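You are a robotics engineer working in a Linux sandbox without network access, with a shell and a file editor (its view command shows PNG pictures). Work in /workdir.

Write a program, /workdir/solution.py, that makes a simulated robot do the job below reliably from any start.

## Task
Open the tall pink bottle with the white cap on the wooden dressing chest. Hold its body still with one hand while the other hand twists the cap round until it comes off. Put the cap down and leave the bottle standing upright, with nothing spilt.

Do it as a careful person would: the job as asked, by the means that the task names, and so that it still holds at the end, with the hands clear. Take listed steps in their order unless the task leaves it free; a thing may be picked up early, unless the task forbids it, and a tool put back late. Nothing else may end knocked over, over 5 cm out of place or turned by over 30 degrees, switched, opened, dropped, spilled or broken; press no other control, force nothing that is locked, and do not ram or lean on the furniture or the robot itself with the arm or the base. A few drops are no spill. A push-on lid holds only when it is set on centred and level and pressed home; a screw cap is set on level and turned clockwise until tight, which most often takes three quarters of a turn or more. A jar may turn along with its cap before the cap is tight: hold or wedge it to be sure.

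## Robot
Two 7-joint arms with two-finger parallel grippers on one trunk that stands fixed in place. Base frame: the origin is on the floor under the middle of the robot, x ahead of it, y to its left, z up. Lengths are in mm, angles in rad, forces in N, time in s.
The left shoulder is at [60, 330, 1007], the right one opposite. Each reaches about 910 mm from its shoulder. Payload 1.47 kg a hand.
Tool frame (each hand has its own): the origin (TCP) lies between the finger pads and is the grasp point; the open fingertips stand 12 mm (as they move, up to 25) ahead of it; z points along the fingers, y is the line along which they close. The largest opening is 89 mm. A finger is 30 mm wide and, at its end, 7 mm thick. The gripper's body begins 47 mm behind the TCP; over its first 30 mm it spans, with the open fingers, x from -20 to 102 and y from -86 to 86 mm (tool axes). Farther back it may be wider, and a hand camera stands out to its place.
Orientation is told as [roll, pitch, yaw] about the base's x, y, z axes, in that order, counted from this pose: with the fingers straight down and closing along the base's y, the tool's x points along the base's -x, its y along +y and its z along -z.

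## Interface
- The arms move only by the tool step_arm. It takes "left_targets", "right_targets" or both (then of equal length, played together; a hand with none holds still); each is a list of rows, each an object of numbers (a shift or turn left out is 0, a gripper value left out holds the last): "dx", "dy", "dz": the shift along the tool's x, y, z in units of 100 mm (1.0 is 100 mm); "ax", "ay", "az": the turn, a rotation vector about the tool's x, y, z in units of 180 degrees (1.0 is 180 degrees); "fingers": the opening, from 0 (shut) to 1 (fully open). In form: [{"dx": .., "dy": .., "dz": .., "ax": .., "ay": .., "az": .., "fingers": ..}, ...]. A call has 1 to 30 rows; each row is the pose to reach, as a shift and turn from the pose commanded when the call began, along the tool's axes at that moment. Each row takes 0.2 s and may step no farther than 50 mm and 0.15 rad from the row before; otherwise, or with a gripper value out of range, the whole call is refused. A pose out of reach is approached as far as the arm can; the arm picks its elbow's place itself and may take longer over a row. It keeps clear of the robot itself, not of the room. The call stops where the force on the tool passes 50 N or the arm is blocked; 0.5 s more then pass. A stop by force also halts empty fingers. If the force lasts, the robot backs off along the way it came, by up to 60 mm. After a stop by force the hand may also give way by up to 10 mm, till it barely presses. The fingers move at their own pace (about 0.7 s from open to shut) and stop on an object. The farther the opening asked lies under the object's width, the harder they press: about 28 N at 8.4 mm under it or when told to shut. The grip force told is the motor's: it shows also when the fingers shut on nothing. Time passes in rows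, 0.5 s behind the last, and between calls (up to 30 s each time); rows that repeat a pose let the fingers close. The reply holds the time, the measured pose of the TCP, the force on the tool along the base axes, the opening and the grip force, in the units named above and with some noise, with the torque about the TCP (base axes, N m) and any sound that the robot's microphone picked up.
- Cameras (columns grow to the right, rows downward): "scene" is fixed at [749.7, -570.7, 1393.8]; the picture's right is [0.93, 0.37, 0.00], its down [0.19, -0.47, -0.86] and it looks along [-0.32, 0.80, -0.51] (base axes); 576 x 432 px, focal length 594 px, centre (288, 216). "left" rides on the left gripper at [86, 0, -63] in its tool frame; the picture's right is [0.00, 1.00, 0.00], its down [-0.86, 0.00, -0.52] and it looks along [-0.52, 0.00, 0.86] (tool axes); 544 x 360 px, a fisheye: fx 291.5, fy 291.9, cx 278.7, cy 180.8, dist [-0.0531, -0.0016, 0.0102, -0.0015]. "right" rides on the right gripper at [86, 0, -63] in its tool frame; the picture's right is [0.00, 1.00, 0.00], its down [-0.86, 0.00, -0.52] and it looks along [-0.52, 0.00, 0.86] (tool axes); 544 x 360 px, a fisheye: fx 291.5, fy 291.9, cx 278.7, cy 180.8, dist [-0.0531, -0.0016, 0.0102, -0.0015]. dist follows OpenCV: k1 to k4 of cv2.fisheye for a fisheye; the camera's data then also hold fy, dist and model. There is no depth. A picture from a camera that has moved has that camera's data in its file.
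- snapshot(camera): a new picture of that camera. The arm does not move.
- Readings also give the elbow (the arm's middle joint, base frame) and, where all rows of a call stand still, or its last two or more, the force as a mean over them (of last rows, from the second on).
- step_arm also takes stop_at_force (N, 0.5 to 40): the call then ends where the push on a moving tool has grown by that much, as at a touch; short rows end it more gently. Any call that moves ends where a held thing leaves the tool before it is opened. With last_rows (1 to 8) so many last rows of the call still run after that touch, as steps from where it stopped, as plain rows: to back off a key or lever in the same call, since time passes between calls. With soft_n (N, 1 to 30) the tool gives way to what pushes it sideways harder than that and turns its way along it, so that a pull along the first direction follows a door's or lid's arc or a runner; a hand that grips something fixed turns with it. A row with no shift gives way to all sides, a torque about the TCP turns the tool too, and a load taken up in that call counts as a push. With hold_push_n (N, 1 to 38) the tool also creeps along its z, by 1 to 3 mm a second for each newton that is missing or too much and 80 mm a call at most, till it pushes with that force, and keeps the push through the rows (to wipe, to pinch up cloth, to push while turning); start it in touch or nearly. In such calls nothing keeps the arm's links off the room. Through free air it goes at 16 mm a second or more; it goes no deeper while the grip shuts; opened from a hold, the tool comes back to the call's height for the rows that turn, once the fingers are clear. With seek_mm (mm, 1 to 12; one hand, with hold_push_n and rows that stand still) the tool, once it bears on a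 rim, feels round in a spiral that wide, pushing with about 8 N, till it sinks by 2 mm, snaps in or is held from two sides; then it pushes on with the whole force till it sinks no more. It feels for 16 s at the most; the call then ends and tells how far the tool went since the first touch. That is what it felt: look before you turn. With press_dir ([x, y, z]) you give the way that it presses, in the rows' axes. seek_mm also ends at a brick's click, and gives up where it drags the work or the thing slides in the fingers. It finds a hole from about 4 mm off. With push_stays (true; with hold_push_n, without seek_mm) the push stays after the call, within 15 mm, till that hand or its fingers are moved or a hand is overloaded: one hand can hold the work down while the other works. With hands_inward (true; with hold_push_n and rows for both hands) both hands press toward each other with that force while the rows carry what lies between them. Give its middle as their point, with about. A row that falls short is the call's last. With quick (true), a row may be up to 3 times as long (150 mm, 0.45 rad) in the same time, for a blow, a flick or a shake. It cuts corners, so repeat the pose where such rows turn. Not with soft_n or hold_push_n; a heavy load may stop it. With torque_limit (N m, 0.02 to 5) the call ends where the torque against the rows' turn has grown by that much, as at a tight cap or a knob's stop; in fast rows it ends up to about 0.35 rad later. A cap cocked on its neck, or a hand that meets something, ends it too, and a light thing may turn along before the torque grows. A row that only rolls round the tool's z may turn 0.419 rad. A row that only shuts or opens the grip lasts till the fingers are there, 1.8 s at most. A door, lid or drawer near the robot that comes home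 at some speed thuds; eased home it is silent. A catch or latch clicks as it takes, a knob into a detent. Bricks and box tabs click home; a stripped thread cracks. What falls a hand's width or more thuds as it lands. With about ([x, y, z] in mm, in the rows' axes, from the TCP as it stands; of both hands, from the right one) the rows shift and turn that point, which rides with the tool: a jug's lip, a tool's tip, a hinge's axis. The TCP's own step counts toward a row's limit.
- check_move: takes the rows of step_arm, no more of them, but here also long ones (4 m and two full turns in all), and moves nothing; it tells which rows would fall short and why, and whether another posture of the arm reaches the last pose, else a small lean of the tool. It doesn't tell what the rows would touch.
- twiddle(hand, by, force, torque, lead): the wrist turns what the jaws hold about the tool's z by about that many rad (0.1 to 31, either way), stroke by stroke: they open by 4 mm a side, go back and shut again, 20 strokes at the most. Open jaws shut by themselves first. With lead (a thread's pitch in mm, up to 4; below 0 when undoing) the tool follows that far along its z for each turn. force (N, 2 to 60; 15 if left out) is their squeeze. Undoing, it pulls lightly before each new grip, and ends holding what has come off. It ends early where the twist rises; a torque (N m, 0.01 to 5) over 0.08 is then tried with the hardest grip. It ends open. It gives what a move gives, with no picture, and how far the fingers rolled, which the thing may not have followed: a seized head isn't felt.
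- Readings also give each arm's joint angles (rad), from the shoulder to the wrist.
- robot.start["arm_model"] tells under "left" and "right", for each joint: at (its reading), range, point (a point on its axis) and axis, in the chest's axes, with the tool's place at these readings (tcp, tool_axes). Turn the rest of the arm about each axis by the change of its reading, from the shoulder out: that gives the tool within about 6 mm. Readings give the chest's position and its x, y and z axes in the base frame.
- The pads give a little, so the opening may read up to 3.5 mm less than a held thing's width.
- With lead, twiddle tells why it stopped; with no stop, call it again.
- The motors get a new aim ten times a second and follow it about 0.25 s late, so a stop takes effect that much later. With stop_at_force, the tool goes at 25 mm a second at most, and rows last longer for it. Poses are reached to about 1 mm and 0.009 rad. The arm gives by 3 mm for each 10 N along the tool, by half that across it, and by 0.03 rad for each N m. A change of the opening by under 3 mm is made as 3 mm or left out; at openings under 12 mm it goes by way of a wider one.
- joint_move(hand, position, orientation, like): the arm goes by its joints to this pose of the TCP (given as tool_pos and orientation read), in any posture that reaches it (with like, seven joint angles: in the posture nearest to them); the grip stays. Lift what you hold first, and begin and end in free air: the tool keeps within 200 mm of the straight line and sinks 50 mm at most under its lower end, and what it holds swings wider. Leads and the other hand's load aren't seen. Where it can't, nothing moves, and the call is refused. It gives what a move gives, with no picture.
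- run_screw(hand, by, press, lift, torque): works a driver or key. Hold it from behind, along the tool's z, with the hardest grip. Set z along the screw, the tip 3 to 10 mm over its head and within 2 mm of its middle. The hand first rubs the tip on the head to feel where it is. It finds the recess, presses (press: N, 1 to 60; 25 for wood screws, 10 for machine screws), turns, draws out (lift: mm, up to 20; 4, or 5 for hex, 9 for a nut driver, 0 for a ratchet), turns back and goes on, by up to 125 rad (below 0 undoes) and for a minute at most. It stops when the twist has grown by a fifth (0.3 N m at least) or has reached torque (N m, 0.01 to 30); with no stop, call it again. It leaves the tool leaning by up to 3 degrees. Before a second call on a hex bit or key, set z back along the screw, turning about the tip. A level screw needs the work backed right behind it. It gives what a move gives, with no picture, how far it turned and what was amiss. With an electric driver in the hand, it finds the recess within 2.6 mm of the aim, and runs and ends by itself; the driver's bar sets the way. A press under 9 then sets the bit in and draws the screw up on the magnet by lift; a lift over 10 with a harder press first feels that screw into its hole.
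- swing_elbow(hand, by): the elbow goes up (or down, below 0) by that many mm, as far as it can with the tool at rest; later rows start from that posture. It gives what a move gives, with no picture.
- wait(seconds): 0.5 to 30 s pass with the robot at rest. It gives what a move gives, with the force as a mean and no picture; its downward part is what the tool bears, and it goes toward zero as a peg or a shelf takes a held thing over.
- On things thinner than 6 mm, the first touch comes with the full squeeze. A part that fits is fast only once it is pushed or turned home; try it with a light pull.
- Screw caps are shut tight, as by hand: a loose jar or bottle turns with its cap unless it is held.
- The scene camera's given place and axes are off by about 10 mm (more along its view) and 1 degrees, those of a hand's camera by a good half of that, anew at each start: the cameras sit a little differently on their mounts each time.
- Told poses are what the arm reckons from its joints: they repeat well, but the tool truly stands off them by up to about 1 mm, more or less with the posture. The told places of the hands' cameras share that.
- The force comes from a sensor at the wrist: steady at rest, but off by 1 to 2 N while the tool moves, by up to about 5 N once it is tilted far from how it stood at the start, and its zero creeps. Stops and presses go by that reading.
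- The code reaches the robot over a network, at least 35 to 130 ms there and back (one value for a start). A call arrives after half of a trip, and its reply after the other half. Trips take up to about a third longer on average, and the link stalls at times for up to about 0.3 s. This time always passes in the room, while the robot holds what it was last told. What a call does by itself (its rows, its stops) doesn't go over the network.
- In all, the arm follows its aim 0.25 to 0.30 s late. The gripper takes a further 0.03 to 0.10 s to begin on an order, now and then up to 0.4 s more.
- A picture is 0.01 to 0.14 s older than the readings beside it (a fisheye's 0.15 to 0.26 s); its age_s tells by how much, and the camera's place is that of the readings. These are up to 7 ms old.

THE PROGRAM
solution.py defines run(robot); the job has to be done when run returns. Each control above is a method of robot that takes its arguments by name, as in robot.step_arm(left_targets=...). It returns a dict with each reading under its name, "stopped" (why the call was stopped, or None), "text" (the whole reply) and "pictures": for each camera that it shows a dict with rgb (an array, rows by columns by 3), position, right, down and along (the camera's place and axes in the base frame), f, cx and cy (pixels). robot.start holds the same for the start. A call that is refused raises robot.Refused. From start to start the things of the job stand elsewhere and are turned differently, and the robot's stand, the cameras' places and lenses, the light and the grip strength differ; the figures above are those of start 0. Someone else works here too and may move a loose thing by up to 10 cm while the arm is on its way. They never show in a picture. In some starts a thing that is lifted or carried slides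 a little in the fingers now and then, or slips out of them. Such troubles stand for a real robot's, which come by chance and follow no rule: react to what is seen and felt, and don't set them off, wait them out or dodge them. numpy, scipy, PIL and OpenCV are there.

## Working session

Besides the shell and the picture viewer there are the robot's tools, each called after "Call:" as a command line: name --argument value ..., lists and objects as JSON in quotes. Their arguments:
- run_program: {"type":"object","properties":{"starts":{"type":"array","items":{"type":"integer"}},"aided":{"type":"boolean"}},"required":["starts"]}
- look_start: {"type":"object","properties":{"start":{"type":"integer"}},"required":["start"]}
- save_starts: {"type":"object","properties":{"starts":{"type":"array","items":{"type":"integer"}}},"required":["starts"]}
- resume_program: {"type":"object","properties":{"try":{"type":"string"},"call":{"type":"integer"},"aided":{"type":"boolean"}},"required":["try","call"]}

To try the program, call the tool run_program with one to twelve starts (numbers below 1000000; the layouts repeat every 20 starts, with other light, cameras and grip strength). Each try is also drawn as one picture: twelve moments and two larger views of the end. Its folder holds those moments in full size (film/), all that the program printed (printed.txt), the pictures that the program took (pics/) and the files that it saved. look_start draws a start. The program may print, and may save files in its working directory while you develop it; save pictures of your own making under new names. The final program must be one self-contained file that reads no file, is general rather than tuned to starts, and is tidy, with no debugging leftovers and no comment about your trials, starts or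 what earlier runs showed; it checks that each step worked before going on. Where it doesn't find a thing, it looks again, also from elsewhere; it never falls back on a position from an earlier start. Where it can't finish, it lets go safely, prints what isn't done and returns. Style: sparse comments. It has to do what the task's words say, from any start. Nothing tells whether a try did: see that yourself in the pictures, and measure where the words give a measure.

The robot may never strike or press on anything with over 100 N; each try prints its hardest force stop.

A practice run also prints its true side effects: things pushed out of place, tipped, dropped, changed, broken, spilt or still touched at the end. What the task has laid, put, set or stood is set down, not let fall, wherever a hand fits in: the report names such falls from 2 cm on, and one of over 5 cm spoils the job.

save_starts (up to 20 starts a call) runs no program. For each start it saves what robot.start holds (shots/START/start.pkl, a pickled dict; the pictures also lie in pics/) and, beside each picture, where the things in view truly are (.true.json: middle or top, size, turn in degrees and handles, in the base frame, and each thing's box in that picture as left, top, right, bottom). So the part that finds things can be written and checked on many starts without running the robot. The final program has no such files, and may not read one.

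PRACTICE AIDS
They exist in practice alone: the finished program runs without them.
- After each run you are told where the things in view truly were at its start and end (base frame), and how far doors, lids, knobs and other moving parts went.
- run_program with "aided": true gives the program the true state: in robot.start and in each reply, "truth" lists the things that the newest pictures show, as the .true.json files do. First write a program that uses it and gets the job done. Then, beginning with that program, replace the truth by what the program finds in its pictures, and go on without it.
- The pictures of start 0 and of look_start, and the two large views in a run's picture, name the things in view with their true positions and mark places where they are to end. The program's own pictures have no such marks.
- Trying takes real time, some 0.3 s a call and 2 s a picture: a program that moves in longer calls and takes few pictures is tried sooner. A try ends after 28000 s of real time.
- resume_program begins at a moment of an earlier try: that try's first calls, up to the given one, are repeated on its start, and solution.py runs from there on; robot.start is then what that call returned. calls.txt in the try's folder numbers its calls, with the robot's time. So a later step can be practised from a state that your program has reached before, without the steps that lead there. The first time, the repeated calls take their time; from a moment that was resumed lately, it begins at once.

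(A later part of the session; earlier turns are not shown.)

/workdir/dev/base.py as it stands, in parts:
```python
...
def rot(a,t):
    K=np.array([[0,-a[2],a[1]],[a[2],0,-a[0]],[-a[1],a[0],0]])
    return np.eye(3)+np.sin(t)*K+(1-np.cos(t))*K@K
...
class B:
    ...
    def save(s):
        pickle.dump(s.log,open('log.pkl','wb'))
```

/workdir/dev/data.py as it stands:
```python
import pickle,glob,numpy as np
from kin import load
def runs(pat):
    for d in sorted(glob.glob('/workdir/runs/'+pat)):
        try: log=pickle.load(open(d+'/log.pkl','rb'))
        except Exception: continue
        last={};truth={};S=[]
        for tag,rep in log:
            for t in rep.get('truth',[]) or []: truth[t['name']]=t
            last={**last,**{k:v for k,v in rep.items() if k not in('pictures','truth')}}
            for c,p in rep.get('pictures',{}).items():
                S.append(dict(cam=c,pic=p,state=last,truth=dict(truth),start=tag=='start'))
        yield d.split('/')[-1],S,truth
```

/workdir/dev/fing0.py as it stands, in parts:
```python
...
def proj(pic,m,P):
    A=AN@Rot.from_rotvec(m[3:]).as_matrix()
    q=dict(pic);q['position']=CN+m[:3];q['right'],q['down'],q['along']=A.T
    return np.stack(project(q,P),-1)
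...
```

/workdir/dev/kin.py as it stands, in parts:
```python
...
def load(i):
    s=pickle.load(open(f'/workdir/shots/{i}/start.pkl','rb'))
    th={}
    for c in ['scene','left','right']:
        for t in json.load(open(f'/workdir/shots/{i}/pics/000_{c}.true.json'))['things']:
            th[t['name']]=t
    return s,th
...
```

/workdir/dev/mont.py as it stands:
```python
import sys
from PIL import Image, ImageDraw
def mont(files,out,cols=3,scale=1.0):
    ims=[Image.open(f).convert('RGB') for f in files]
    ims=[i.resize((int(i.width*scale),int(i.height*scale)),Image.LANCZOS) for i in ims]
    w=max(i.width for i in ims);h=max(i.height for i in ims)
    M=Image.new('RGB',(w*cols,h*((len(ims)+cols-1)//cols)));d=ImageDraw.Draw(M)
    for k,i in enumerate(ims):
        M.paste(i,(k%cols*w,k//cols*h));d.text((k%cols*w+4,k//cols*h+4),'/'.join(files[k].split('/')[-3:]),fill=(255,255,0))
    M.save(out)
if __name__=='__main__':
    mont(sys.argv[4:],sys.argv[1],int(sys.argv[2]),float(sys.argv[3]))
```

View /workdir/pics/a.png

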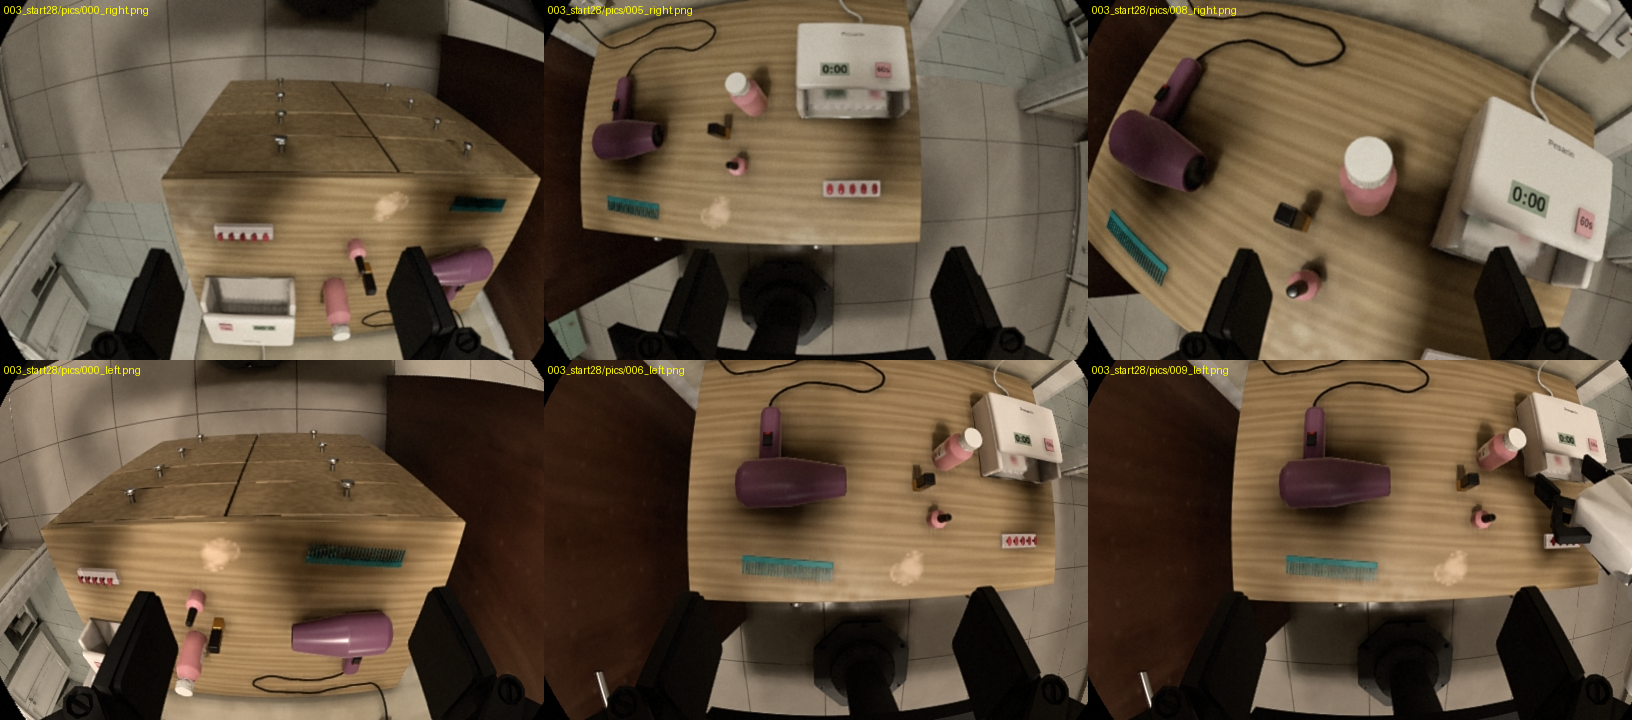

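```bash
cd /workdir/dev; cat > vis.py <<'EOF'
import cv2
import numpy as np
from scipy import ndimage
from scipy.optimize import least_squares
from scipy.spatial.transform import Rotation

DOWN = np.diag([-1.0, 1.0, -1.0])
TOP_Z = 800.0
BODY_R, CAP_R, HEIGHT = 23.0, 16.0, 131.0


def unit(v):
    return v / (np.linalg.norm(v, axis=-1, keepdims=True) + 1e-9)


def turn(rotvec):
    return Rotation.from_rotvec(rotvec).as_matrix()


def lattice(*axes):
    return np.stack(np.meshgrid(*axes, indexing="ij"), -1)


def sample(image, px, outside=0.0):
    if image.ndim == 3:
        return np.stack([sample(image[..., c], px, outside) for c in range(image.shape[2])], -1)
    return ndimage.map_coordinates(image, [px[..., 1], px[..., 0]], order=1, cval=outside)


def fisheye(lens, pts):
    r = np.hypot(pts[..., 0], pts[..., 1]) + 1e-9
    t = np.arctan2(r, pts[..., 2])
    bent = t * np.polyval(np.r_[lens["dist"][::-1], 1.0], t * t) / r
    return pts[..., :2] * bent[..., None] * [lens["f"], lens["fy"]] + [lens["cx"], lens["cy"]]


def find_edges(image, px, normal, reach, strength):
    steps = np.arange(-reach - 1, reach + 1.01, 0.5)
    line = sample(image, px[:, None] + steps[:, None] * normal[:, None], np.nan)
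    rise = np.nan_to_num(strength(line[:, 4:] - line[:, :-4]))
    k = np.clip(rise.argmax(1), 1, rise.shape[1] - 2)
    a, b, c = (rise[np.arange(len(k)), k + d] for d in (-1, 0, 1))
    shift = steps[k + 2] + 0.5 * np.clip((c - a) / (2 * (2 * b - a - c) + 1e-9), -1, 1)
    return px + shift[:, None] * normal, np.clip(b, 0, 1)


def edge_errors(px, found, normal, weight):
    e = ((px - found) * normal).sum(1) / 0.5
    return weight * e / (1 + e * e / 4) ** 0.25


class Mount:
    EDGES = [((-15.06, 0, -22), (-15.06, 0, 7.47), 10), ((-12.06, 0, 10.47), (12.06, 0, 10.47), 10),
             ((15.06, 1.5, 9.66), (15.06, 5.48, 9.66), 4), ((15.06, 6.98, 7.47), (15.06, 6.98, -3), 6),
             ((7.66, 13.54, -10), (7.66, 13.54, -24), 6)]
    SPREAD = np.array([4.5] * 3 + [0.006] * 3)

    def __init__(self, pic, pos, rot, width):
        self.lens = pic
        self.told_pos = rot.T @ (pic["position"] - pos)
        self.told_axes = rot.T @ np.c_[pic["right"], pic["down"], pic["along"]]
        pts = np.vstack([np.linspace(a, b, n) for a, b, n in self.EDGES]) + [0, width / 2, 0]
        along = np.vstack([[unit(np.subtract(b, a))] * n for a, b, n in self.EDGES])
        self.points = np.vstack([pts, pts * [1, -1, 1]])
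        self.along = np.vstack([along, along * [-1, 1, -1]])
        self.images = []
        self.error = np.zeros(6)

    def place(self, error):
        return self.told_pos + error[:3], self.told_axes @ turn(error[3:])

    def outline(self, error):
        pos, axes = self.place(error)
        px = fisheye(self.lens, (self.points - pos) @ axes)
        t = unit(fisheye(self.lens, (self.points + 0.1 * self.along - pos) @ axes) - px)
        return px, np.c_[t[:, 1], -t[:, 0]]

    def refine(self, pic):
        self.images.append(ndimage.gaussian_filter(pic["rgb"].max(2).astype(float), 0.7))
        shifts = lattice(*[np.arange(-16, 16.1, 2)] * 3).reshape(-1, 1, 3)
        px = fisheye(self.lens, (self.points - self.told_pos - shifts) @ self.told_axes)
        normal = self.outline(np.zeros(6))[1]
        score = 0
        for image in self.images:
            level = np.log(image + 10)
            score += np.clip(sample(level, px + 3 * normal) - sample(level, px - 3 * normal), -0.7, 0.7).mean(1)
        error = np.r_[shifts[score.argmax(), 0], 0, 0, 0]
        for reach in (6, 4, 3, 2, 2):
            px, normal = self.outline(error)
            seen = [find_edges(image, px, normal, reach, lambda d: d / 25) for image in self.images]

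            def misfit(e):
                px = self.outline(e)[0]
                parts = [edge_errors(px, found, normal, w) / len(seen) ** 0.5 for found, w in seen]
                return np.concatenate(parts + [e / self.SPREAD])

            error = least_squares(misfit, error, x_scale=self.SPREAD, max_nfev=8).x
        self.error = error


class View:
    def __init__(self, pic, pos, rot, mount):
        self.lens = pic
        cam_pos, cam_axes = mount.place(mount.error)
        self.pos, self.axes = pos + rot @ cam_pos, rot @ cam_axes
        self.rgb = cv2.GaussianBlur(pic["rgb"].astype(np.float32), (0, 0), 0.8) + 4
        r, g, b = np.moveaxis(np.log(self.rgb), 2, 0)
        self.tone = np.dstack([r - g, g - b, (r + g) / 2])

    def project(self, pts):
        return fisheye(self.lens, (pts - self.pos) @ self.axes)
EOF
cat > t1.py <<'EOF'
from vis import *
from data import runs
import time,pickle
np.set_printoptions(precision=2,suppress=True,linewidth=170)
def tp(st,h): return np.array(st[h+'_tool_pos']),Rotation.from_euler('xyz',st[h+'_orientation']).as_matrix()@DOWN
out={}
for name,S,truth in runs('003_*'):
    M={};V=[]
    for s in S:
        h=s['cam']
        if h=='scene':continue
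        p,R=tp(s['state'],h)
        if h not in M:M[h]=Mount(s['pic'],p,R,s['state'][h+'_width'])
        t=time.time();M[h].refine(s['pic'])
        if name.endswith(('20','28')):print(name,h,M[h].told_pos+M[h].error[:3],M[h].error[3:]*57,s['state'][h+'_width'],'%.2f'%(time.time()-t))
    for s in S:
        h=s['cam']
        if h=='scene':continue
        p,R=tp(s['state'],h);V.append((h,View(s['pic'],p,R,M[h])))
    out[name]=(V,truth)
pickle.dump(out,open('views.pkl','wb'))
print([h for h,v in V])
EOF
python3 t1.py; python3 mont.py ../pics/a.png 3 1.0 ../runs/002_start13/pics/0{02_right,05_left,10_left,12_right,16_left,18_right,20_right,23_left,25_right}.png
```

```text
003_start20 right [ 79.99   5.47 -57.48] [-0.11  0.02 -0.5 ] 88.8 0.09
003_start20 left [ 86.2    4.1  -65.46] [-0.19  0.47  0.24] 88.8 0.07
003_start20 right [ 80.01   5.45 -57.51] [-0.13 -0.   -0.54] 88.8 0.10
003_start20 left [ 86.15   4.22 -65.52] [-0.16  0.43  0.27] 88.8 0.10
003_start20 right [ 80.04   5.45 -57.5 ] [-0.15  0.01 -0.52] 88.8 0.12
003_start20 left [ 86.12   4.28 -65.53] [-0.15  0.4   0.27] 88.8 0.12
003_start28 right [ 88.06  -3.02 -61.89] [-0.32  0.11  0.1 ] 88.7 0.08
003_start28 left [ 71.59  -5.11 -54.84] [ 0.21 -0.23  0.57] 88.7 0.08
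003_start28 right [ 88.09  -2.81 -61.93] [-0.31  0.02  0.13] 88.7 0.10
003_start28 left [ 71.45  -5.35 -54.88] [ 0.28 -0.12  0.54] 88.7 0.10
003_start28 right [ 88.11  -2.85 -61.9 ] [-0.32  0.04  0.11] 88.7 0.12
003_start28 left [ 71.4   -5.45 -54.89] [ 0.3  -0.07  0.53] 88.7 0.12
['right', 'left', 'right', 'left', 'right', 'left']
```

View /workdir/pics/a.png

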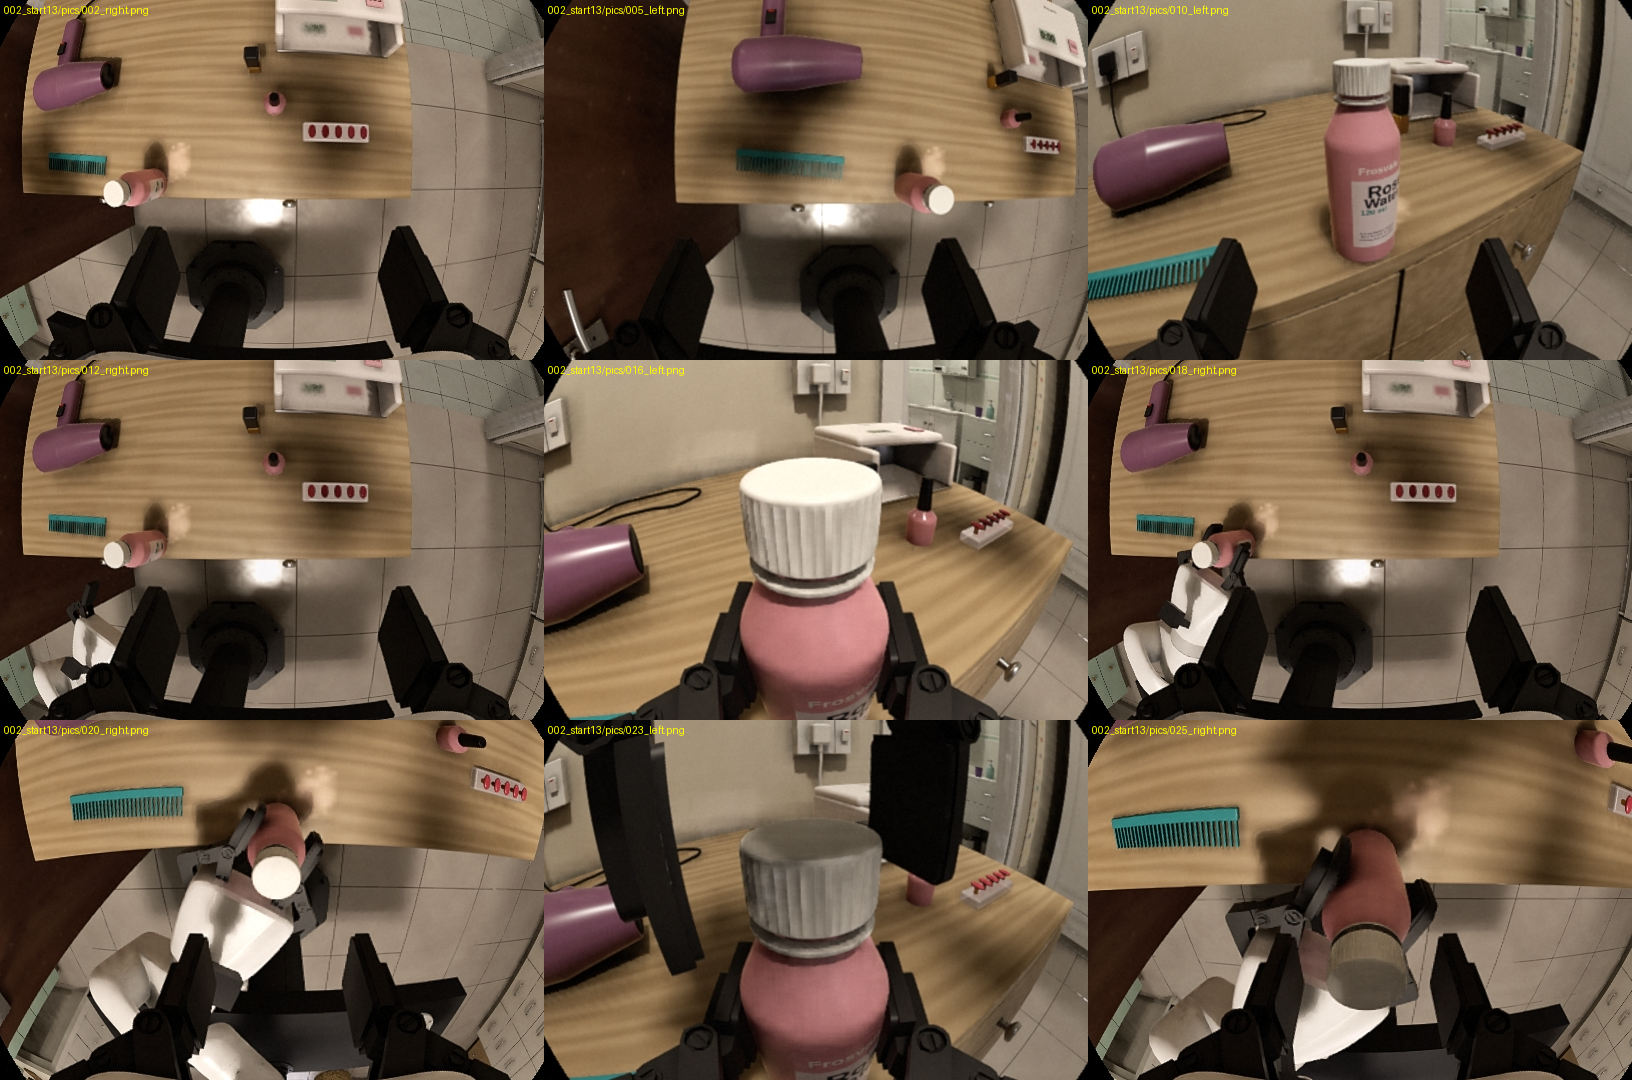

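```bash
cd /workdir/dev; cat > t2.py <<'EOF'
from vis import *
from data import runs
from PIL import Image,ImageDraw
np.set_printoptions(precision=2,suppress=True,linewidth=170)
def tp(st,h): return np.array(st[h+'_tool_pos']),Rotation.from_euler('xyz',st[h+'_orientation']).as_matrix()@DOWN
for name,S,truth in runs('002_*'):
    M={};V=[]
    S=[s for s in S if s['cam']!='scene']
    for s in S:
        h=s['cam'];p,R=tp(s['state'],h)
        if h not in M:M[h]=Mount(s['pic'],p,R,s['state'][h+'_width'])
        if s['state'][h+'_width']>88:M[h].refine(s['pic'])
    ims=[]
    for k,s in enumerate(S):
        h=s['cam'];p,R=tp(s['state'],h);v=View(s['pic'],p,R,M[h])
        c=np.array(s['truth']['rose water bottle']['centre']);print(k,h,p,c,s['truth']['rose water bottle cap']['centre'])
        if k in (4,6,14,15):
            d=c-v.pos;d[2]=0;d=unit(d);a=np.cross(d,[0,0,1.])
            G=lattice(np.arange(145,-15,-1/6),np.arange(-35,35,1/6))
            P=np.r_[c[:2],800]+G[...,:1]*[0,0,1]+G[...,1:]*a
            im=sample(s['pic']['rgb'].astype(float),v.project(P))
            I=Image.fromarray(im.astype('u1'));dr=ImageDraw.Draw(I,'RGBA')
            for z in range(-10,145,10):dr.line([(0,(145-z)*6),(420,(145-z)*6)],fill=(0,255,0,70));dr.text((0,(145-z)*6),str(z),fill=(255,255,0))
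            for x in (-23,-16,0,16,23):dr.line([((35+x)*6,0),((35+x)*6,960)],fill=(0,255,255,90))
            ims.append(np.array(I))
    Image.fromarray(np.hstack(ims)).save('../pics/a.png')
EOF
python3 t2.py
```

```text
0 right [ 368.2 -132.4 1099.6] [562.  -3. 864.] [562.0, -3.0, 923.0]
1 left [ 418.6  196.2 1103.6] [562.  -3. 864.] [562.0, -3.0, 923.0]
2 right [ 560.3 -199.5 1129.7] [562.  -3. 864.] [562.0, -3.0, 923.0]
3 left [ 560.1  129.9 1129.9] [562.  -3. 864.] [562.0, -3.0, 923.0]
4 left [475.2  47.5 867.2] [562.  -3. 864.] [562.0, -3.0, 923.0]
5 right [ 560.2 -199.5 1129.8] [562.  -3. 864.] [562.0, -3.0, 923.0]
6 left [562.1  -3.4 867.6] [562.  -3. 864.] [562.0, -3.0, 923.0]
7 right [ 560.2 -199.5 1129.8] [562.  -3. 864.] [562.0, -3.0, 923.0]
8 right [ 561.6   -3.8 1030.2] [562.  -3. 864.] [562.0, -3.0, 923.0]
9 left [562.1  -3.4 867.6] [562.  -3. 864.] [562.0, -3.0, 923.0]
10 right [562.   -2.8 937.3] [562.  -3. 864.] [562.0, -3.0, 923.0]
11 left [562.1  -3.4 867.6] [562.  -3. 864.] [562.0, -3.0, 923.0]
12 right [562.   -2.7 937.6] [562.  -3. 864.] [562.0, -3.0, 923.0]
13 left [562.2  -3.4 867.6] [562.  -3. 864.] [562.0, -3.0, 925.0]
14 left [562.1  -3.4 867.6] [562.  -3. 864.] [562.0, -3.0, 931.0]
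15 left [562.4  -3.9 867.5] [561.  -3. 864.] [561.0, -3.0, 931.0]
16 left [562.3  -3.8 867.5] [560.  -3. 864.] [561.0, -3.0, 931.0]
```

View /workdir/pics/a.png

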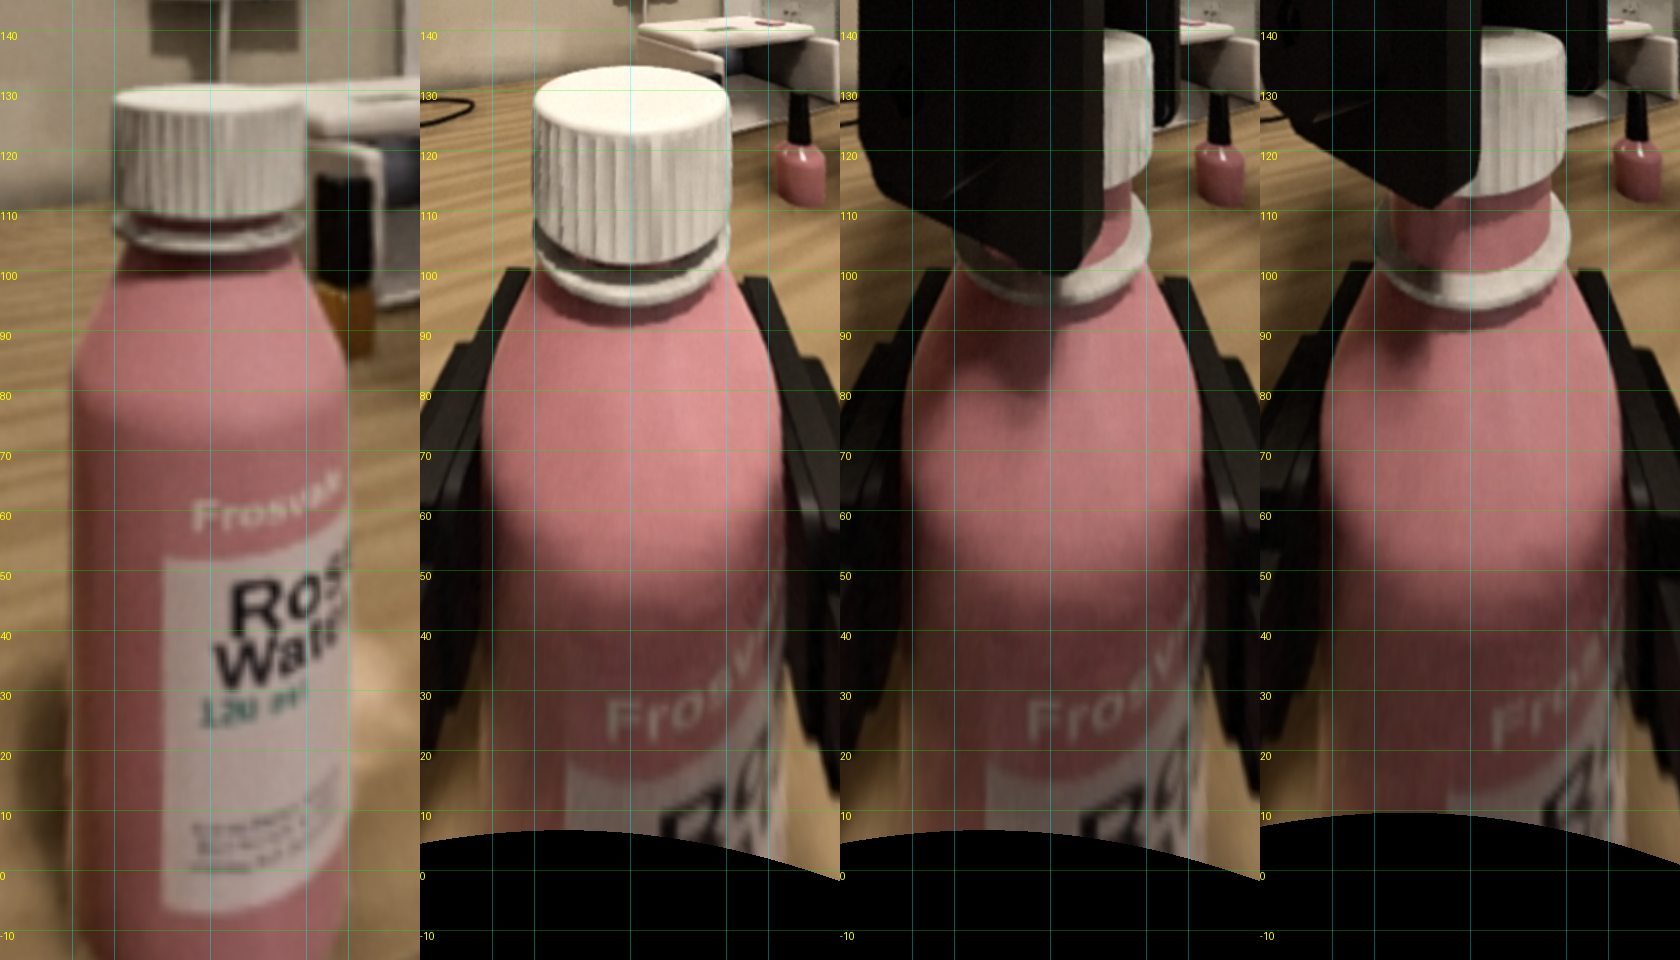

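```bash
cd /workdir/dev; cat >> vis.py <<'EOF'

    def read_wood(self):
        px = self.project(lattice(np.arange(600, 900, 6.0), np.arange(-300, 300, 6.0), [TOP_Z]))
        return np.nanmedian(sample(self.tone, px, np.nan).reshape(-1, 3), 0)


def ramp(v, low, high):
    return np.clip((v - low) / (high - low), 0, 1)


def colours(view):
    red, yellow, light = np.moveaxis(view.tone - view.read_wood(), 2, 0)
    view.pink = ramp(red - yellow, 0.18, 0.32) * ramp(red, 0.0, 0.07) * ramp(light, -1.2, -0.8)
    view.white = ramp(-red, 0.02, 0.08) * ramp(-yellow, 0.06, 0.14) * ramp(-red, 0.5, 0.35) * ramp(light, -0.3, 0.2)


def ring(radius, z, angles):
    return np.stack(np.broadcast_arrays(radius * np.cos(angles), radius * np.sin(angles), z), -1)


def bottle_score(view, feet):
    to_cam = view.pos - feet
    facing = np.arctan2(to_cam[:, 1], to_cam[:, 0])[:, None]
    around = np.arange(6) * np.pi / 3
    lid = ring(10, HEIGHT, around)
    flank = np.hstack([ring(r, z, facing + [-1.0, 0, 1.0]) for r, z in ((22, 88), (23, 76), (23, 5))])
    beside = ring(27, HEIGHT, facing + [-2.4, -1.6, 1.6, 2.4, np.pi])
    white, pink, halo = (sample(mask, view.project(feet[:, None] + pts)).mean(1)
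                         for mask, pts in ((view.white, lid), (view.pink, flank), (view.white, beside)))
    return white * pink * (1 - 0.5 * halo)


def bottle_outline(view, foot, g=(16, 131, 23, 0)):
    CAP_R, HEIGHT, BODY_R, Z0 = g
    to_cam = view.pos - foot
    dist, facing = np.hypot(*to_cam[:2]), np.arctan2(to_cam[1], to_cam[0])
    cap, body = np.arccos(np.minimum([CAP_R / dist, BODY_R / dist], 1))
    pieces = [ring(CAP_R, HEIGHT, facing + np.linspace(cap, 2 * np.pi - cap, 20))]
    tangents = [ring(1, 0, facing + np.linspace(cap, 2 * np.pi - cap, 20) + np.pi / 2)]
    if dist > 2 * BODY_R:
        arc = facing + 0.8 * np.linspace(-body, body, 10)
        pieces.append(ring(BODY_R, Z0, arc))
        tangents.append(ring(1, 0, arc + np.pi / 2))
        for side in (-1, 1):
            pieces += [ring(CAP_R, np.linspace(116, 128, 4), facing + side * cap),
                       ring(BODY_R, np.linspace(8, 80, 10), facing + side * body)]
            tangents.append(np.tile([0, 0, side], (14, 1)))
    return np.vstack(pieces), np.vstack(tangents)


def fit_bottle(views, foot, spread, mode=0, g=(16, 131, 23, 0)):
    guess = foot
    for reach in (5, 3, 2, 2):
        seen = []
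        for view in views:
            pts, tangent = bottle_outline(view, foot, g)
            px = view.project(foot + pts)
            t = unit(view.project(foot + pts + 0.1 * tangent) - px)
            normal = np.c_[t[:, 1], -t[:, 0]]
            if mode == 0:
                found, weight = find_edges(view.tone, px, normal, reach, lambda d: np.linalg.norm(d / [0.12, 0.15, 0.6], axis=-1))
            else:
                found, weight = find_edges(view.rgb, px, normal, reach, lambda d: np.linalg.norm(d, axis=-1) / 30)
            seen.append((view, pts, found, normal, weight))

        def misfit(f):
            return np.concatenate([edge_errors(v.project(f + pts), *rest) for v, pts, *rest in seen] + [(f - guess) / spread])

        foot = least_squares(misfit, foot, max_nfev=10).x
    return foot, seen
EOF
cat > t3.py <<'EOF'
from vis import *
import pickle,time
np.set_printoptions(precision=1,suppress=True,linewidth=190,floatmode='fixed')
D=pickle.load(open('views.pkl','rb'))
G=lattice(np.arange(440,1000,4.),np.arange(-520,520,4.),[800.]).reshape(-1,3)
for name,(V,truth) in D.items():
    c=np.r_[truth['rose water bottle']['centre'][:2],800.]
    V=[v for h,v in V]
    for v in V:colours(v)
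    t=time.time()
    S=[bottle_score(v,G) for v in V[2:5]];t=time.time()-t
    far=np.linalg.norm(G-c,axis=1)>30
    s=S[0]+S[1];f=G[s.argmax()]
    txt='%s %s'%(name[4:],' '.join('%.2f/%.2f'%(x[~far].max(),x[far].max()) for x in S+[s]))
    for mode in (0,1):
        f2,_=fit_bottle(V[2:4],f,np.array([20,20,20.]),mode)
        f3,_=fit_bottle(V[4:5],G[S[2].argmax()],np.array([20,20,20.]),mode)
        f4,_=fit_bottle(V[2:5],f2,np.array([20,20,20.]),mode)
        txt+=' | %s %s %s'%(f2-c,f3-c,f4-c)
    print(txt)
print(t)
EOF
python3 t1.py >/dev/null; python3 t3.py
```

```text
start20 0.92/0.27 0.80/0.17 0.92/0.18 1.46/0.32 | [-0.2  0.8  2.9] [-1.4 -1.0  3.0] [-0.5 -0.3  1.8] | [-0.1  0.5 -0.1] [-0.1  0.1 -2.0] [-0.1  0.2 -1.3]
start23 0.89/0.13 0.68/0.13 0.85/0.07 1.32/0.19 | [-1.8  0.4  5.2] [-2.1  1.2  5.0] [-2.1  1.0  5.0] | [-1.4 -0.3  2.0] [-0.6  2.2 -1.2] [-1.7  1.3  1.7]
start26 0.84/0.29 0.67/0.16 0.76/0.01 1.43/0.34 | [-0.6 -0.1  1.9] [-1.2 -1.1  1.8] [-0.7 -0.8  1.3] | [-0.0 -0.9 -0.4] [-0.3 -0.3 -2.1] [-0.3 -0.4 -1.7]
start27 0.68/0.26 0.88/0.16 0.82/0.13 1.15/0.35 | [-0.5  0.5  1.6] [-1.8 -0.2  2.3] [-0.9  0.2  0.5] | [-0.6  0.5 -0.6] [-0.3  0.5 -2.7] [-0.7  0.4 -1.4]
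start28 0.87/0.24 0.87/0.18 0.91/0.22 1.39/0.26 | [ 0.2 -1.0  6.3] [-1.7 -0.4  2.4] [-1.1 -0.4  2.9] | [ 0.2 -0.9  4.7] [-0.2  0.4 -3.2] [-0.2  0.2 -2.0]
start29 0.89/0.20 0.92/0.19 0.91/0.24 1.67/0.22 | [0.8 1.0 0.2] [-1.8  0.1  1.0] [-0.5  0.5 -0.9] | [ 0.7  1.0 -2.1] [-0.4  0.8 -3.7] [-0.1  0.8 -3.4]
start31 0.70/0.17 0.87/0.15 0.78/0.12 1.27/0.21 | [ 0.2 -0.1  3.1] [-0.7  0.1  1.7] [-0.4  0.0  2.0] | [0.3 0.1 0.7] [ 0.4  0.9 -3.0] [-0.0  0.4 -0.4]
start32 0.89/0.17 0.77/0.25 0.78/0.22 1.54/0.25 | [-1.0  0.1  1.3] [-1.8 -1.5  1.8] [-1.1 -1.0  0.5] | [-0.9 -0.1 -1.0] [-0.4 -0.7 -3.4] [-0.7 -0.7 -2.3]
start34 0.89/0.22 0.79/0.12 0.97/0.19 1.37/0.26 | [-0.1  0.1  5.1] [-1.2 -0.4  1.7] [-0.7 -0.3  3.1] | [-0.3  0.1  2.0] [ 0.0  0.5 -3.0] [-0.5  0.2  0.2]
start35 0.76/0.21 0.85/0.17 0.78/0.28 1.41/0.25 | [-0.3  0.3  1.4] [-2.2 -2.0  4.6] [-1.1 -1.0  1.9] | [-1.2 -0.4 -0.5] [-0.7 -1.0 -1.3] [-0.8 -0.8 -0.9]
start38 0.67/0.21 0.67/0.21 0.75/0.23 1.26/0.25 | [0.3 3.6 8.7] [-1.1  0.3  2.4] [0.5 0.7 3.3] | [0.4 3.0 6.8] [ 0.7  0.4 -3.6] [ 1.3  0.5 -3.2]
start39 0.83/0.14 0.78/0.18 0.78/0.15 1.53/0.18 | [0.1 0.6 0.9] [-0.4 -1.5  1.7] [ 0.4 -1.0 -0.3] | [ 0.4  0.8 -1.3] [ 1.0 -1.1 -2.7] [ 1.0 -0.7 -2.7]
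0.24654674530029297
```

```bash
cd /workdir/dev; cat > t4.py <<'EOF'
from vis import *
from data import runs
import copy
np.set_printoptions(precision=2,suppress=True,linewidth=170)
def tp(st,h): return np.array(st[h+'_tool_pos']),Rotation.from_euler('xyz',st[h+'_orientation']).as_matrix()@DOWN
I=[]
for name,S,truth in runs('00[23]_*'):
    M={}
    S=[s for s in S if s['cam']!='scene']
    for s in S:
        h=s['cam'];p,R=tp(s['state'],h)
        if h not in M:M[h]=Mount(s['pic'],p,R,s['state'][h+'_width'])
        if s['state'][h+'_width']>88:M[h].refine(s['pic'])
    for k,s in enumerate(S):
        if k not in ((2,3,4) if name[2]=='3' else (2,3,4,6,8)):continue
        h=s['cam'];p,R=tp(s['state'],h);v=View(s['pic'],p,R,M[h])
        c=np.r_[s['truth']['rose water bottle']['centre'][:2],800.]
        I.append((name,k,v,R,c,s['pic']['position']-(p+R@M[h].told_pos)))
for usetold in (0,1):
  x=np.array([16,129.5,23,0,0,0,0,0,0,0.])
  for it in range(3):
    def mod(v,R,x,dp):
        w=copy.copy(v);w.pos=v.pos+R@x[4:7]+usetold*dp;w.axes=v.axes@turn(x[7:]/57.3);return w
    E=[]
    for name,k,v,R,c,dp in I:
        w=mod(v,R,x,dp);f,seen=fit_bottle([w],c,np.array([3,3,3.]),1,x[:4]);E.append((f,)+seen[0][2:])
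    def res(x):
        out=[]
        for (name,k,v,R,c,dp),(f,found,normal,weight) in zip(I,E):
            w=mod(v,R,x,dp);pts,_=bottle_outline(v,f,x[:4])
            if len(pts)!=len(found):continue
            # shape term at the free fit, position term at truth
            px=w.project(c+pts);e=((px-found)*normal).sum(1)
            out.append(weight*e/(1+e*e/4)**.25)
        return np.concatenate(out)
    x=least_squares(res,x).x
  print(usetold,x,np.sqrt((res(x)**2).mean()))
  err=[]
  for (name,k,v,R,c,dp),(f,found,normal,weight) in zip(I,E):
    w=mod(v,R,x,dp);f,seen=fit_bottle([w],c,np.array([20,20,.1]),1,x[:4]);err.append(f-c)
    if k==4 or k>4:print(name,k,f-c,fit_bottle([w],c,np.array([20,20,20]),1,x[:4])[0]-c)
  print(np.std(err,0))
EOF
python3 t4.py
```

```text
0 [ 15.73 131.68  23.03   5.48   1.97  -0.03   0.72  -0.24   0.05   0.02] 0.8073507905903784
002_start13 4 [-2.32  1.3  -0.33] [-1.77  1.03 -0.85]
002_start13 6 [-0.37 -0.1   0.12] [-0.44 -0.05  0.16]
002_start13 8 [-0.13  0.64 -0.02] [-0.53  0.62 -0.81]
003_start20 4 [0.32 0.11 0.02] [0.21 0.04 0.46]
003_start23 4 [0.04 2.39 0.05] [-0.4   2.14  1.54]
003_start26 4 [ 0.15 -0.2   0.02] [-0.01 -0.28  0.56]
003_start27 4 [-0.08  0.44  0.  ] [-0.11  0.43  0.08]
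003_start28 4 [-0.12  0.32 -0.02] [-0.02  0.36 -0.41]
003_start29 4 [-0.56  0.62 -0.02] [-0.35  0.68 -0.68]
003_start31 4 [ 0.78  0.73 -0.02] [ 0.91  0.81 -0.55]
003_start32 4 [-0.39 -0.85 -0.02] [-0.21 -0.78 -0.62]
003_start34 4 [ 0.18  0.37 -0.  ] [ 0.23  0.39 -0.18]
003_start35 4 [-0.13 -0.69  0.05] [-0.44 -0.93  1.28]
003_start38 4 [ 0.62  0.35 -0.02] [ 0.87  0.35 -0.81]
003_start39 4 [ 1.11 -1.08  0.01] [ 1.03 -1.09  0.25]
[1.22 1.78 0.06]
1 [ 15.76 134.51  22.97   5.79   4.29  -0.88  -1.56  -0.39   0.18   0.04] 1.4007343806671355
002_start13 4 [-5.7   1.88 -0.37] [-1.82  0.07 -1.5 ]
002_start13 6 [-1.51 -0.21  0.37] [-1.99  0.04  0.56]
002_start13 8 [ 0.11  2.25 -0.07] [-1.16  2.15 -2.43]
003_start20 4 [ 0.29 -1.29  0.05] [ 0.03 -1.47  1.07]
003_start23 4 [-1.08  3.31  0.05] [-1.53  3.07  1.52]
003_start26 4 [1.53 2.43 0.08] [0.96 2.08 2.2 ]
003_start27 4 [1.69 1.25 0.04] [1.28 1.11 1.35]
003_start28 4 [-1.44 -0.98 -0.02] [-1.25 -0.9  -0.73]
003_start29 4 [1.59 1.72 0.03] [1.3  1.64 0.9 ]
003_start31 4 [-0.58  3.14  0.01] [-0.63  3.1   0.21]
003_start32 4 [-2.47 -0.16 -0.01] [-2.39 -0.12 -0.27]
003_start34 4 [2.71 0.35 0.05] [2.35 0.15 1.51]
003_start35 4 [-1.36 -1.97  0.05] [-1.73 -2.27  1.54]
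003_start38 4 [-0.42  2.82 -0.01] [-0.35  2.82 -0.23]
003_start39 4 [ 1.64 -3.11  0.03] [ 1.29 -3.16  1.06]
[2.5  3.04 0.09]
```

```bash
cd /workdir/dev; sed -e 's/for usetold in (0,1)/for usetold in (0,)/' -e 's/turn(x\[7:\]\/57.3)/turn(0*x[7:]\/57.3)/' t4.py > t5.py; python3 t5.py
```

```text
0 [ 15.74 130.2   23.     6.05   0.01   0.19   1.2    0.     0.     0.  ] 0.8335117796514094
002_start13 4 [-2.87  1.53 -0.23] [-2.52  1.37 -0.48]
002_start13 6 [-0.14 -0.4   0.  ] [-0.14 -0.4   0.  ]
002_start13 8 [-1.48  0.59  0.02] [-1.02  0.6   0.86]
003_start20 4 [ 0.14 -0.03 -0.  ] [ 0.14 -0.02 -0.01]
003_start23 4 [-0.12  2.28  0.04] [-0.43  2.11  1.11]
003_start26 4 [-0.03 -0.34  0.  ] [-0.05 -0.35  0.08]
003_start27 4 [-0.29  0.34 -0.01] [-0.2   0.38 -0.29]
003_start28 4 [-0.28  0.24 -0.03] [-0.02  0.32 -0.96]
003_start29 4 [-0.73  0.53 -0.04] [-0.4   0.62 -1.12]
003_start31 4 [ 0.57  0.62 -0.03] [ 0.82  0.79 -0.99]
003_start32 4 [-0.58 -0.95 -0.04] [-0.25 -0.83 -1.09]
003_start34 4 [ 0.04  0.27 -0.02] [ 0.22  0.37 -0.69]
003_start35 4 [-0.26 -0.84  0.04] [-0.47 -0.99  0.84]
003_start38 4 [ 0.48  0.33 -0.03] [ 0.84  0.33 -1.22]
003_start39 4 [ 0.95 -1.14 -0.01] [ 1.03 -1.13 -0.29]
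[1.33 1.75 0.04]
```

```bash
cd /workdir/dev; cat > t6.py <<'EOF'
from vis import *
import pickle,sys
from PIL import Image
D=pickle.load(open('views.pkl','rb'))
def wood(view):
    red, yellow, light = np.moveaxis(view.tone - view.read_wood(), 2, 0)
    shade = np.clip(-light,0,1.5)
    around = cv2.morphologyEx(light.astype('f4'), cv2.MORPH_CLOSE, cv2.getStructuringElement(cv2.MORPH_ELLIPSE,(41,41)))
    w = (yellow > -0.14) & (red - yellow < 0.17) & (red > -0.07) & (light > around - 0.8) & (light > -1.5)
    return w
ims=[]
for name,(V,truth) in list(D.items())[int(sys.argv[1]):int(sys.argv[2])]:
    row=[]
    for h,v in V[2:5]:
        im=255*(np.clip(v.rgb-4,0,255)/255)**.6
        w=wood(v);im[~w]=im[~w]*.5+np.array([0,60,127])
        row.append(im.astype('u1'))
    ims.append(np.hstack(row))
Image.fromarray(np.vstack(ims)).save('../pics/a.png')
EOF
python3 t6.py 0 4
```

```text
(no output)
```

View /workdir/pics/a.png

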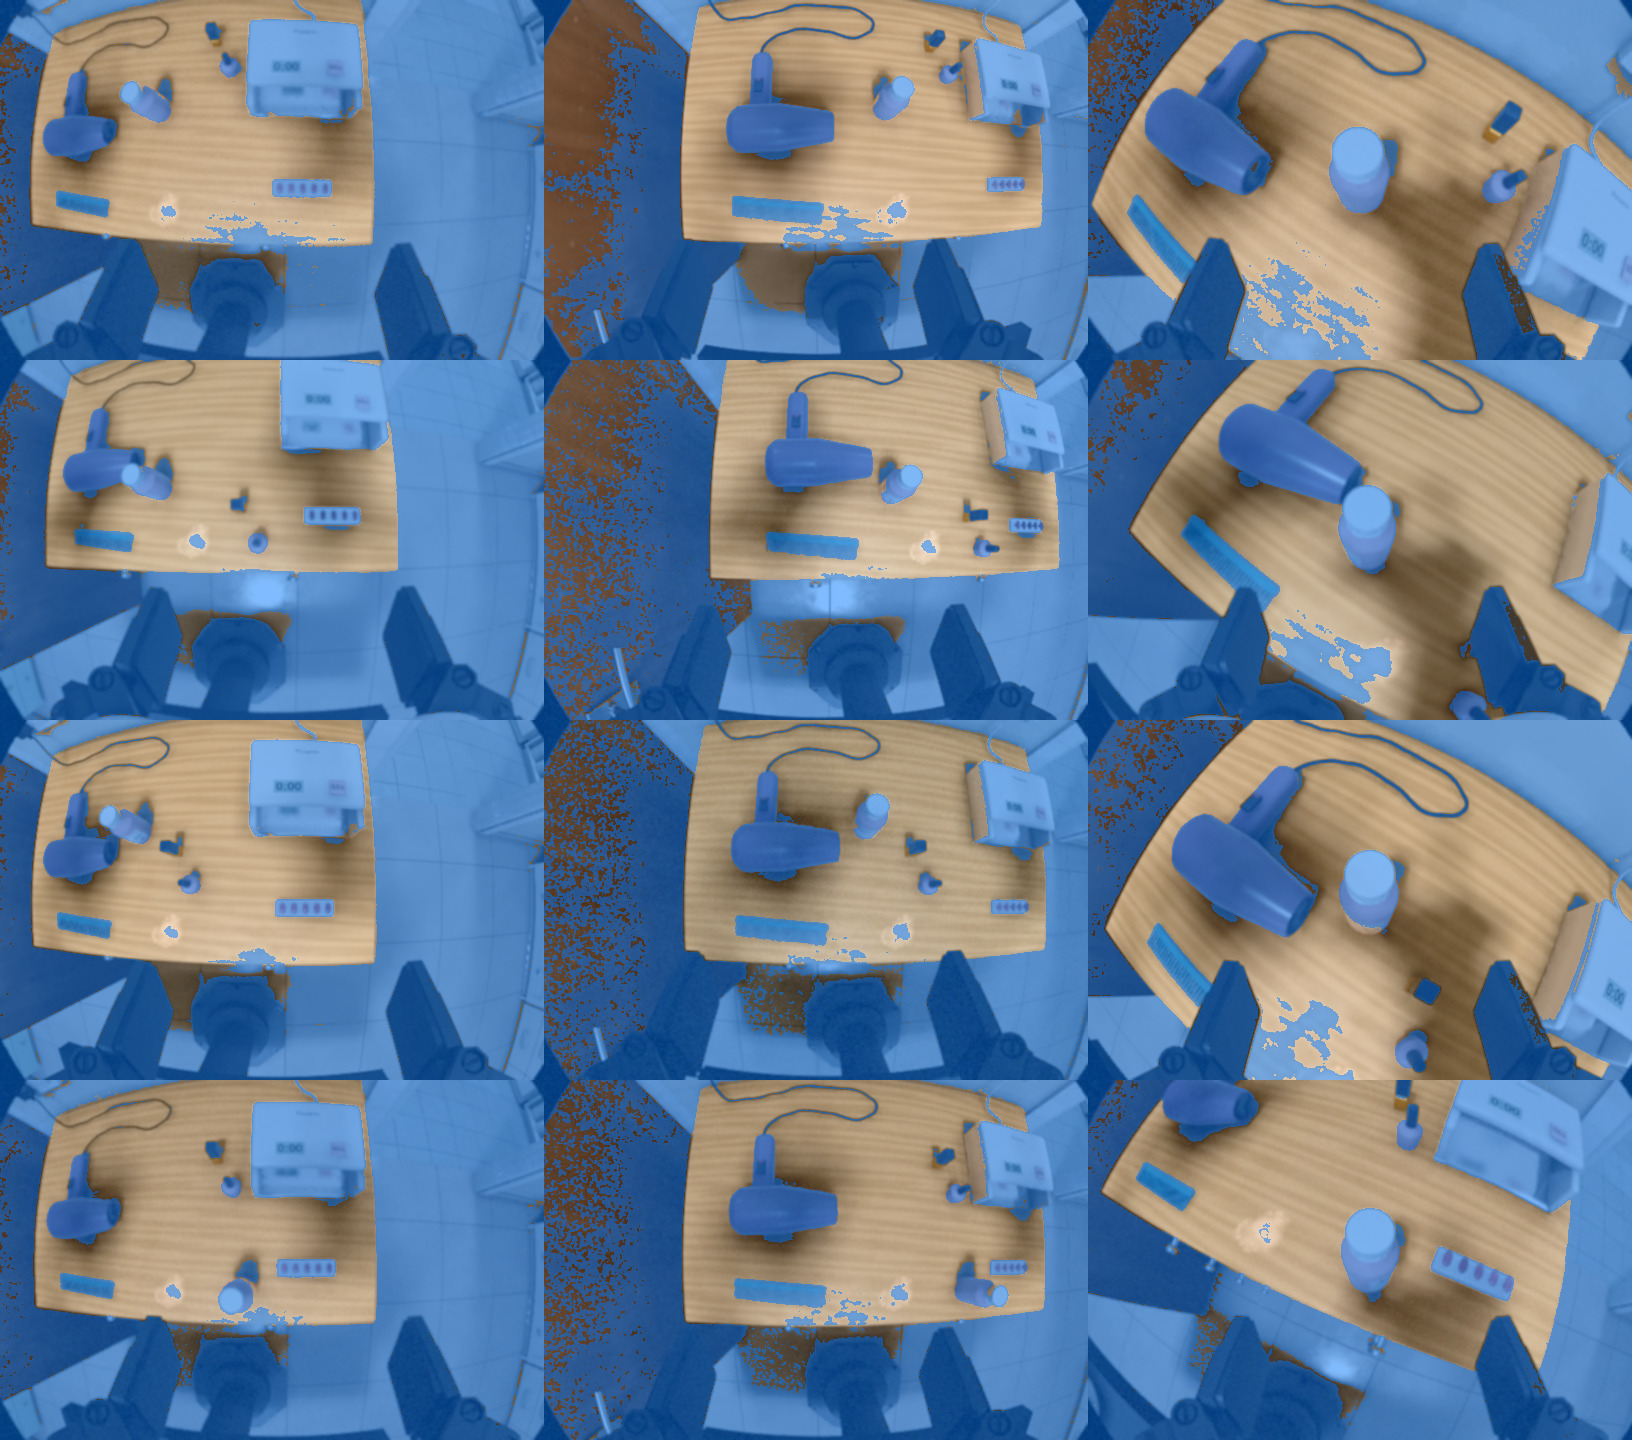

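```bash
cd /workdir/dev; cat > t7.py <<'EOF'
from vis import *
import pickle,sys,time
from PIL import Image
D=pickle.load(open('views.pkl','rb'))
CELL=4.
XS,YS=np.arange(400,1100,CELL),np.arange(-560,560,CELL)
GRID=lattice(XS,YS)
def wood(view):
    red, yellow, light = np.moveaxis(view.tone - view.read_wood(), 2, 0)
    around = cv2.morphologyEx(light.astype('f4'), cv2.MORPH_CLOSE, np.ones((35,35),'u1'))
    view.wood = ((yellow > -0.16) & (red - yellow < 0.17) & (red > -0.09) & (light > around - 1.0) & (light > -1.6)).astype('f4')
    view.lit = view.wood*(light>-.5)*(yellow>-.1)
def level(z): return np.dstack([GRID,np.full(GRID.shape[:2],z)])
def build(views,foot):
    lit=np.all([sample(v.lit,v.project(level(800.)))>.5 for v in views[:2]],0)
    lab,n=ndimage.label(ndimage.binary_opening(lit,iterations=2))
    big=lab==np.bincount(lab[lab>0]).argmax()
    top=cv2.fillConvexPoly(np.zeros(big.shape,'u1'),cv2.convexHull(cv2.findNonZero(big.astype('u1'))),1)>0
    masks=[]
    for v in views:
        m=v.wood.copy();a=np.linspace(0,6.28,16)
        px=v.project(foot+np.vstack([ring(25,0,a),ring(25,88,a),ring(18,133,a)]))
        hid=cv2.fillConvexPoly(np.zeros(m.shape,'u1'),cv2.convexHull(px.round().astype('i4')),1)>0
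        m[hid]=np.nan;masks.append(m)
    H=np.zeros(top.shape)
    for h in np.arange(2,95,8.):
        s=np.array([sample(m,v.project(level(800+h)),np.nan) for v,m in zip(views,masks)])
        solid=~(s>.5).any(0)&(s<=.5).any(0)
        H[ndimage.binary_opening(solid,np.ones((2,2)))]=h+8
    return top,H
ims=[]
for name,(V,truth) in D.items():
    V=[v for h,v in V];[wood(v) for v in V]
    c=np.r_[truth['rose water bottle']['centre'][:2],800.]
    t=time.time();top,H=build(V[2:int(sys.argv[1])],c);t=time.time()-t
    im=np.dstack([np.where(H>0,90+H*1.6,0)*top,top*60,top*60]).astype('u1')
    im=cv2.resize(im,None,fx=2,fy=2,interpolation=0)
    P=lambda p:(int((p[1]+560)/2+1),int((p[0]-400)/2+1))
    for k,tt in truth.items():
        if 'size' in tt and 'cap' not in k:
            a=np.radians(tt.get('yaw',0));R=np.array([[np.cos(a),-np.sin(a)],[np.sin(a),np.cos(a)]])
            if 'rose' in k: cv2.circle(im,P(tt['centre']),11,(255,255,0));continue
            q=[P(np.array(tt['centre'][:2])+R@(np.array(tt['size'][:2])*s/2)) for s in ([1,1],[1,-1],[-1,-1],[-1,1])]
            cv2.polylines(im,[np.array(q)],True,(0,255,0))
    xe=truth['comb']['centre'][0]-65
    cv2.line(im,P((xe,-500)),P((xe,500)),(255,255,255))
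    im=im[::-1,::-1].copy();cv2.putText(im,name,(5,15),0,.5,(255,255,255))
    ims.append(im)
print(t)
Image.fromarray(np.vstack([np.hstack(ims[i:i+3]) for i in range(0,12,3)])).save('../pics/a.png')
EOF
python3 t7.py 4
```

```text
0.13600373268127441
```

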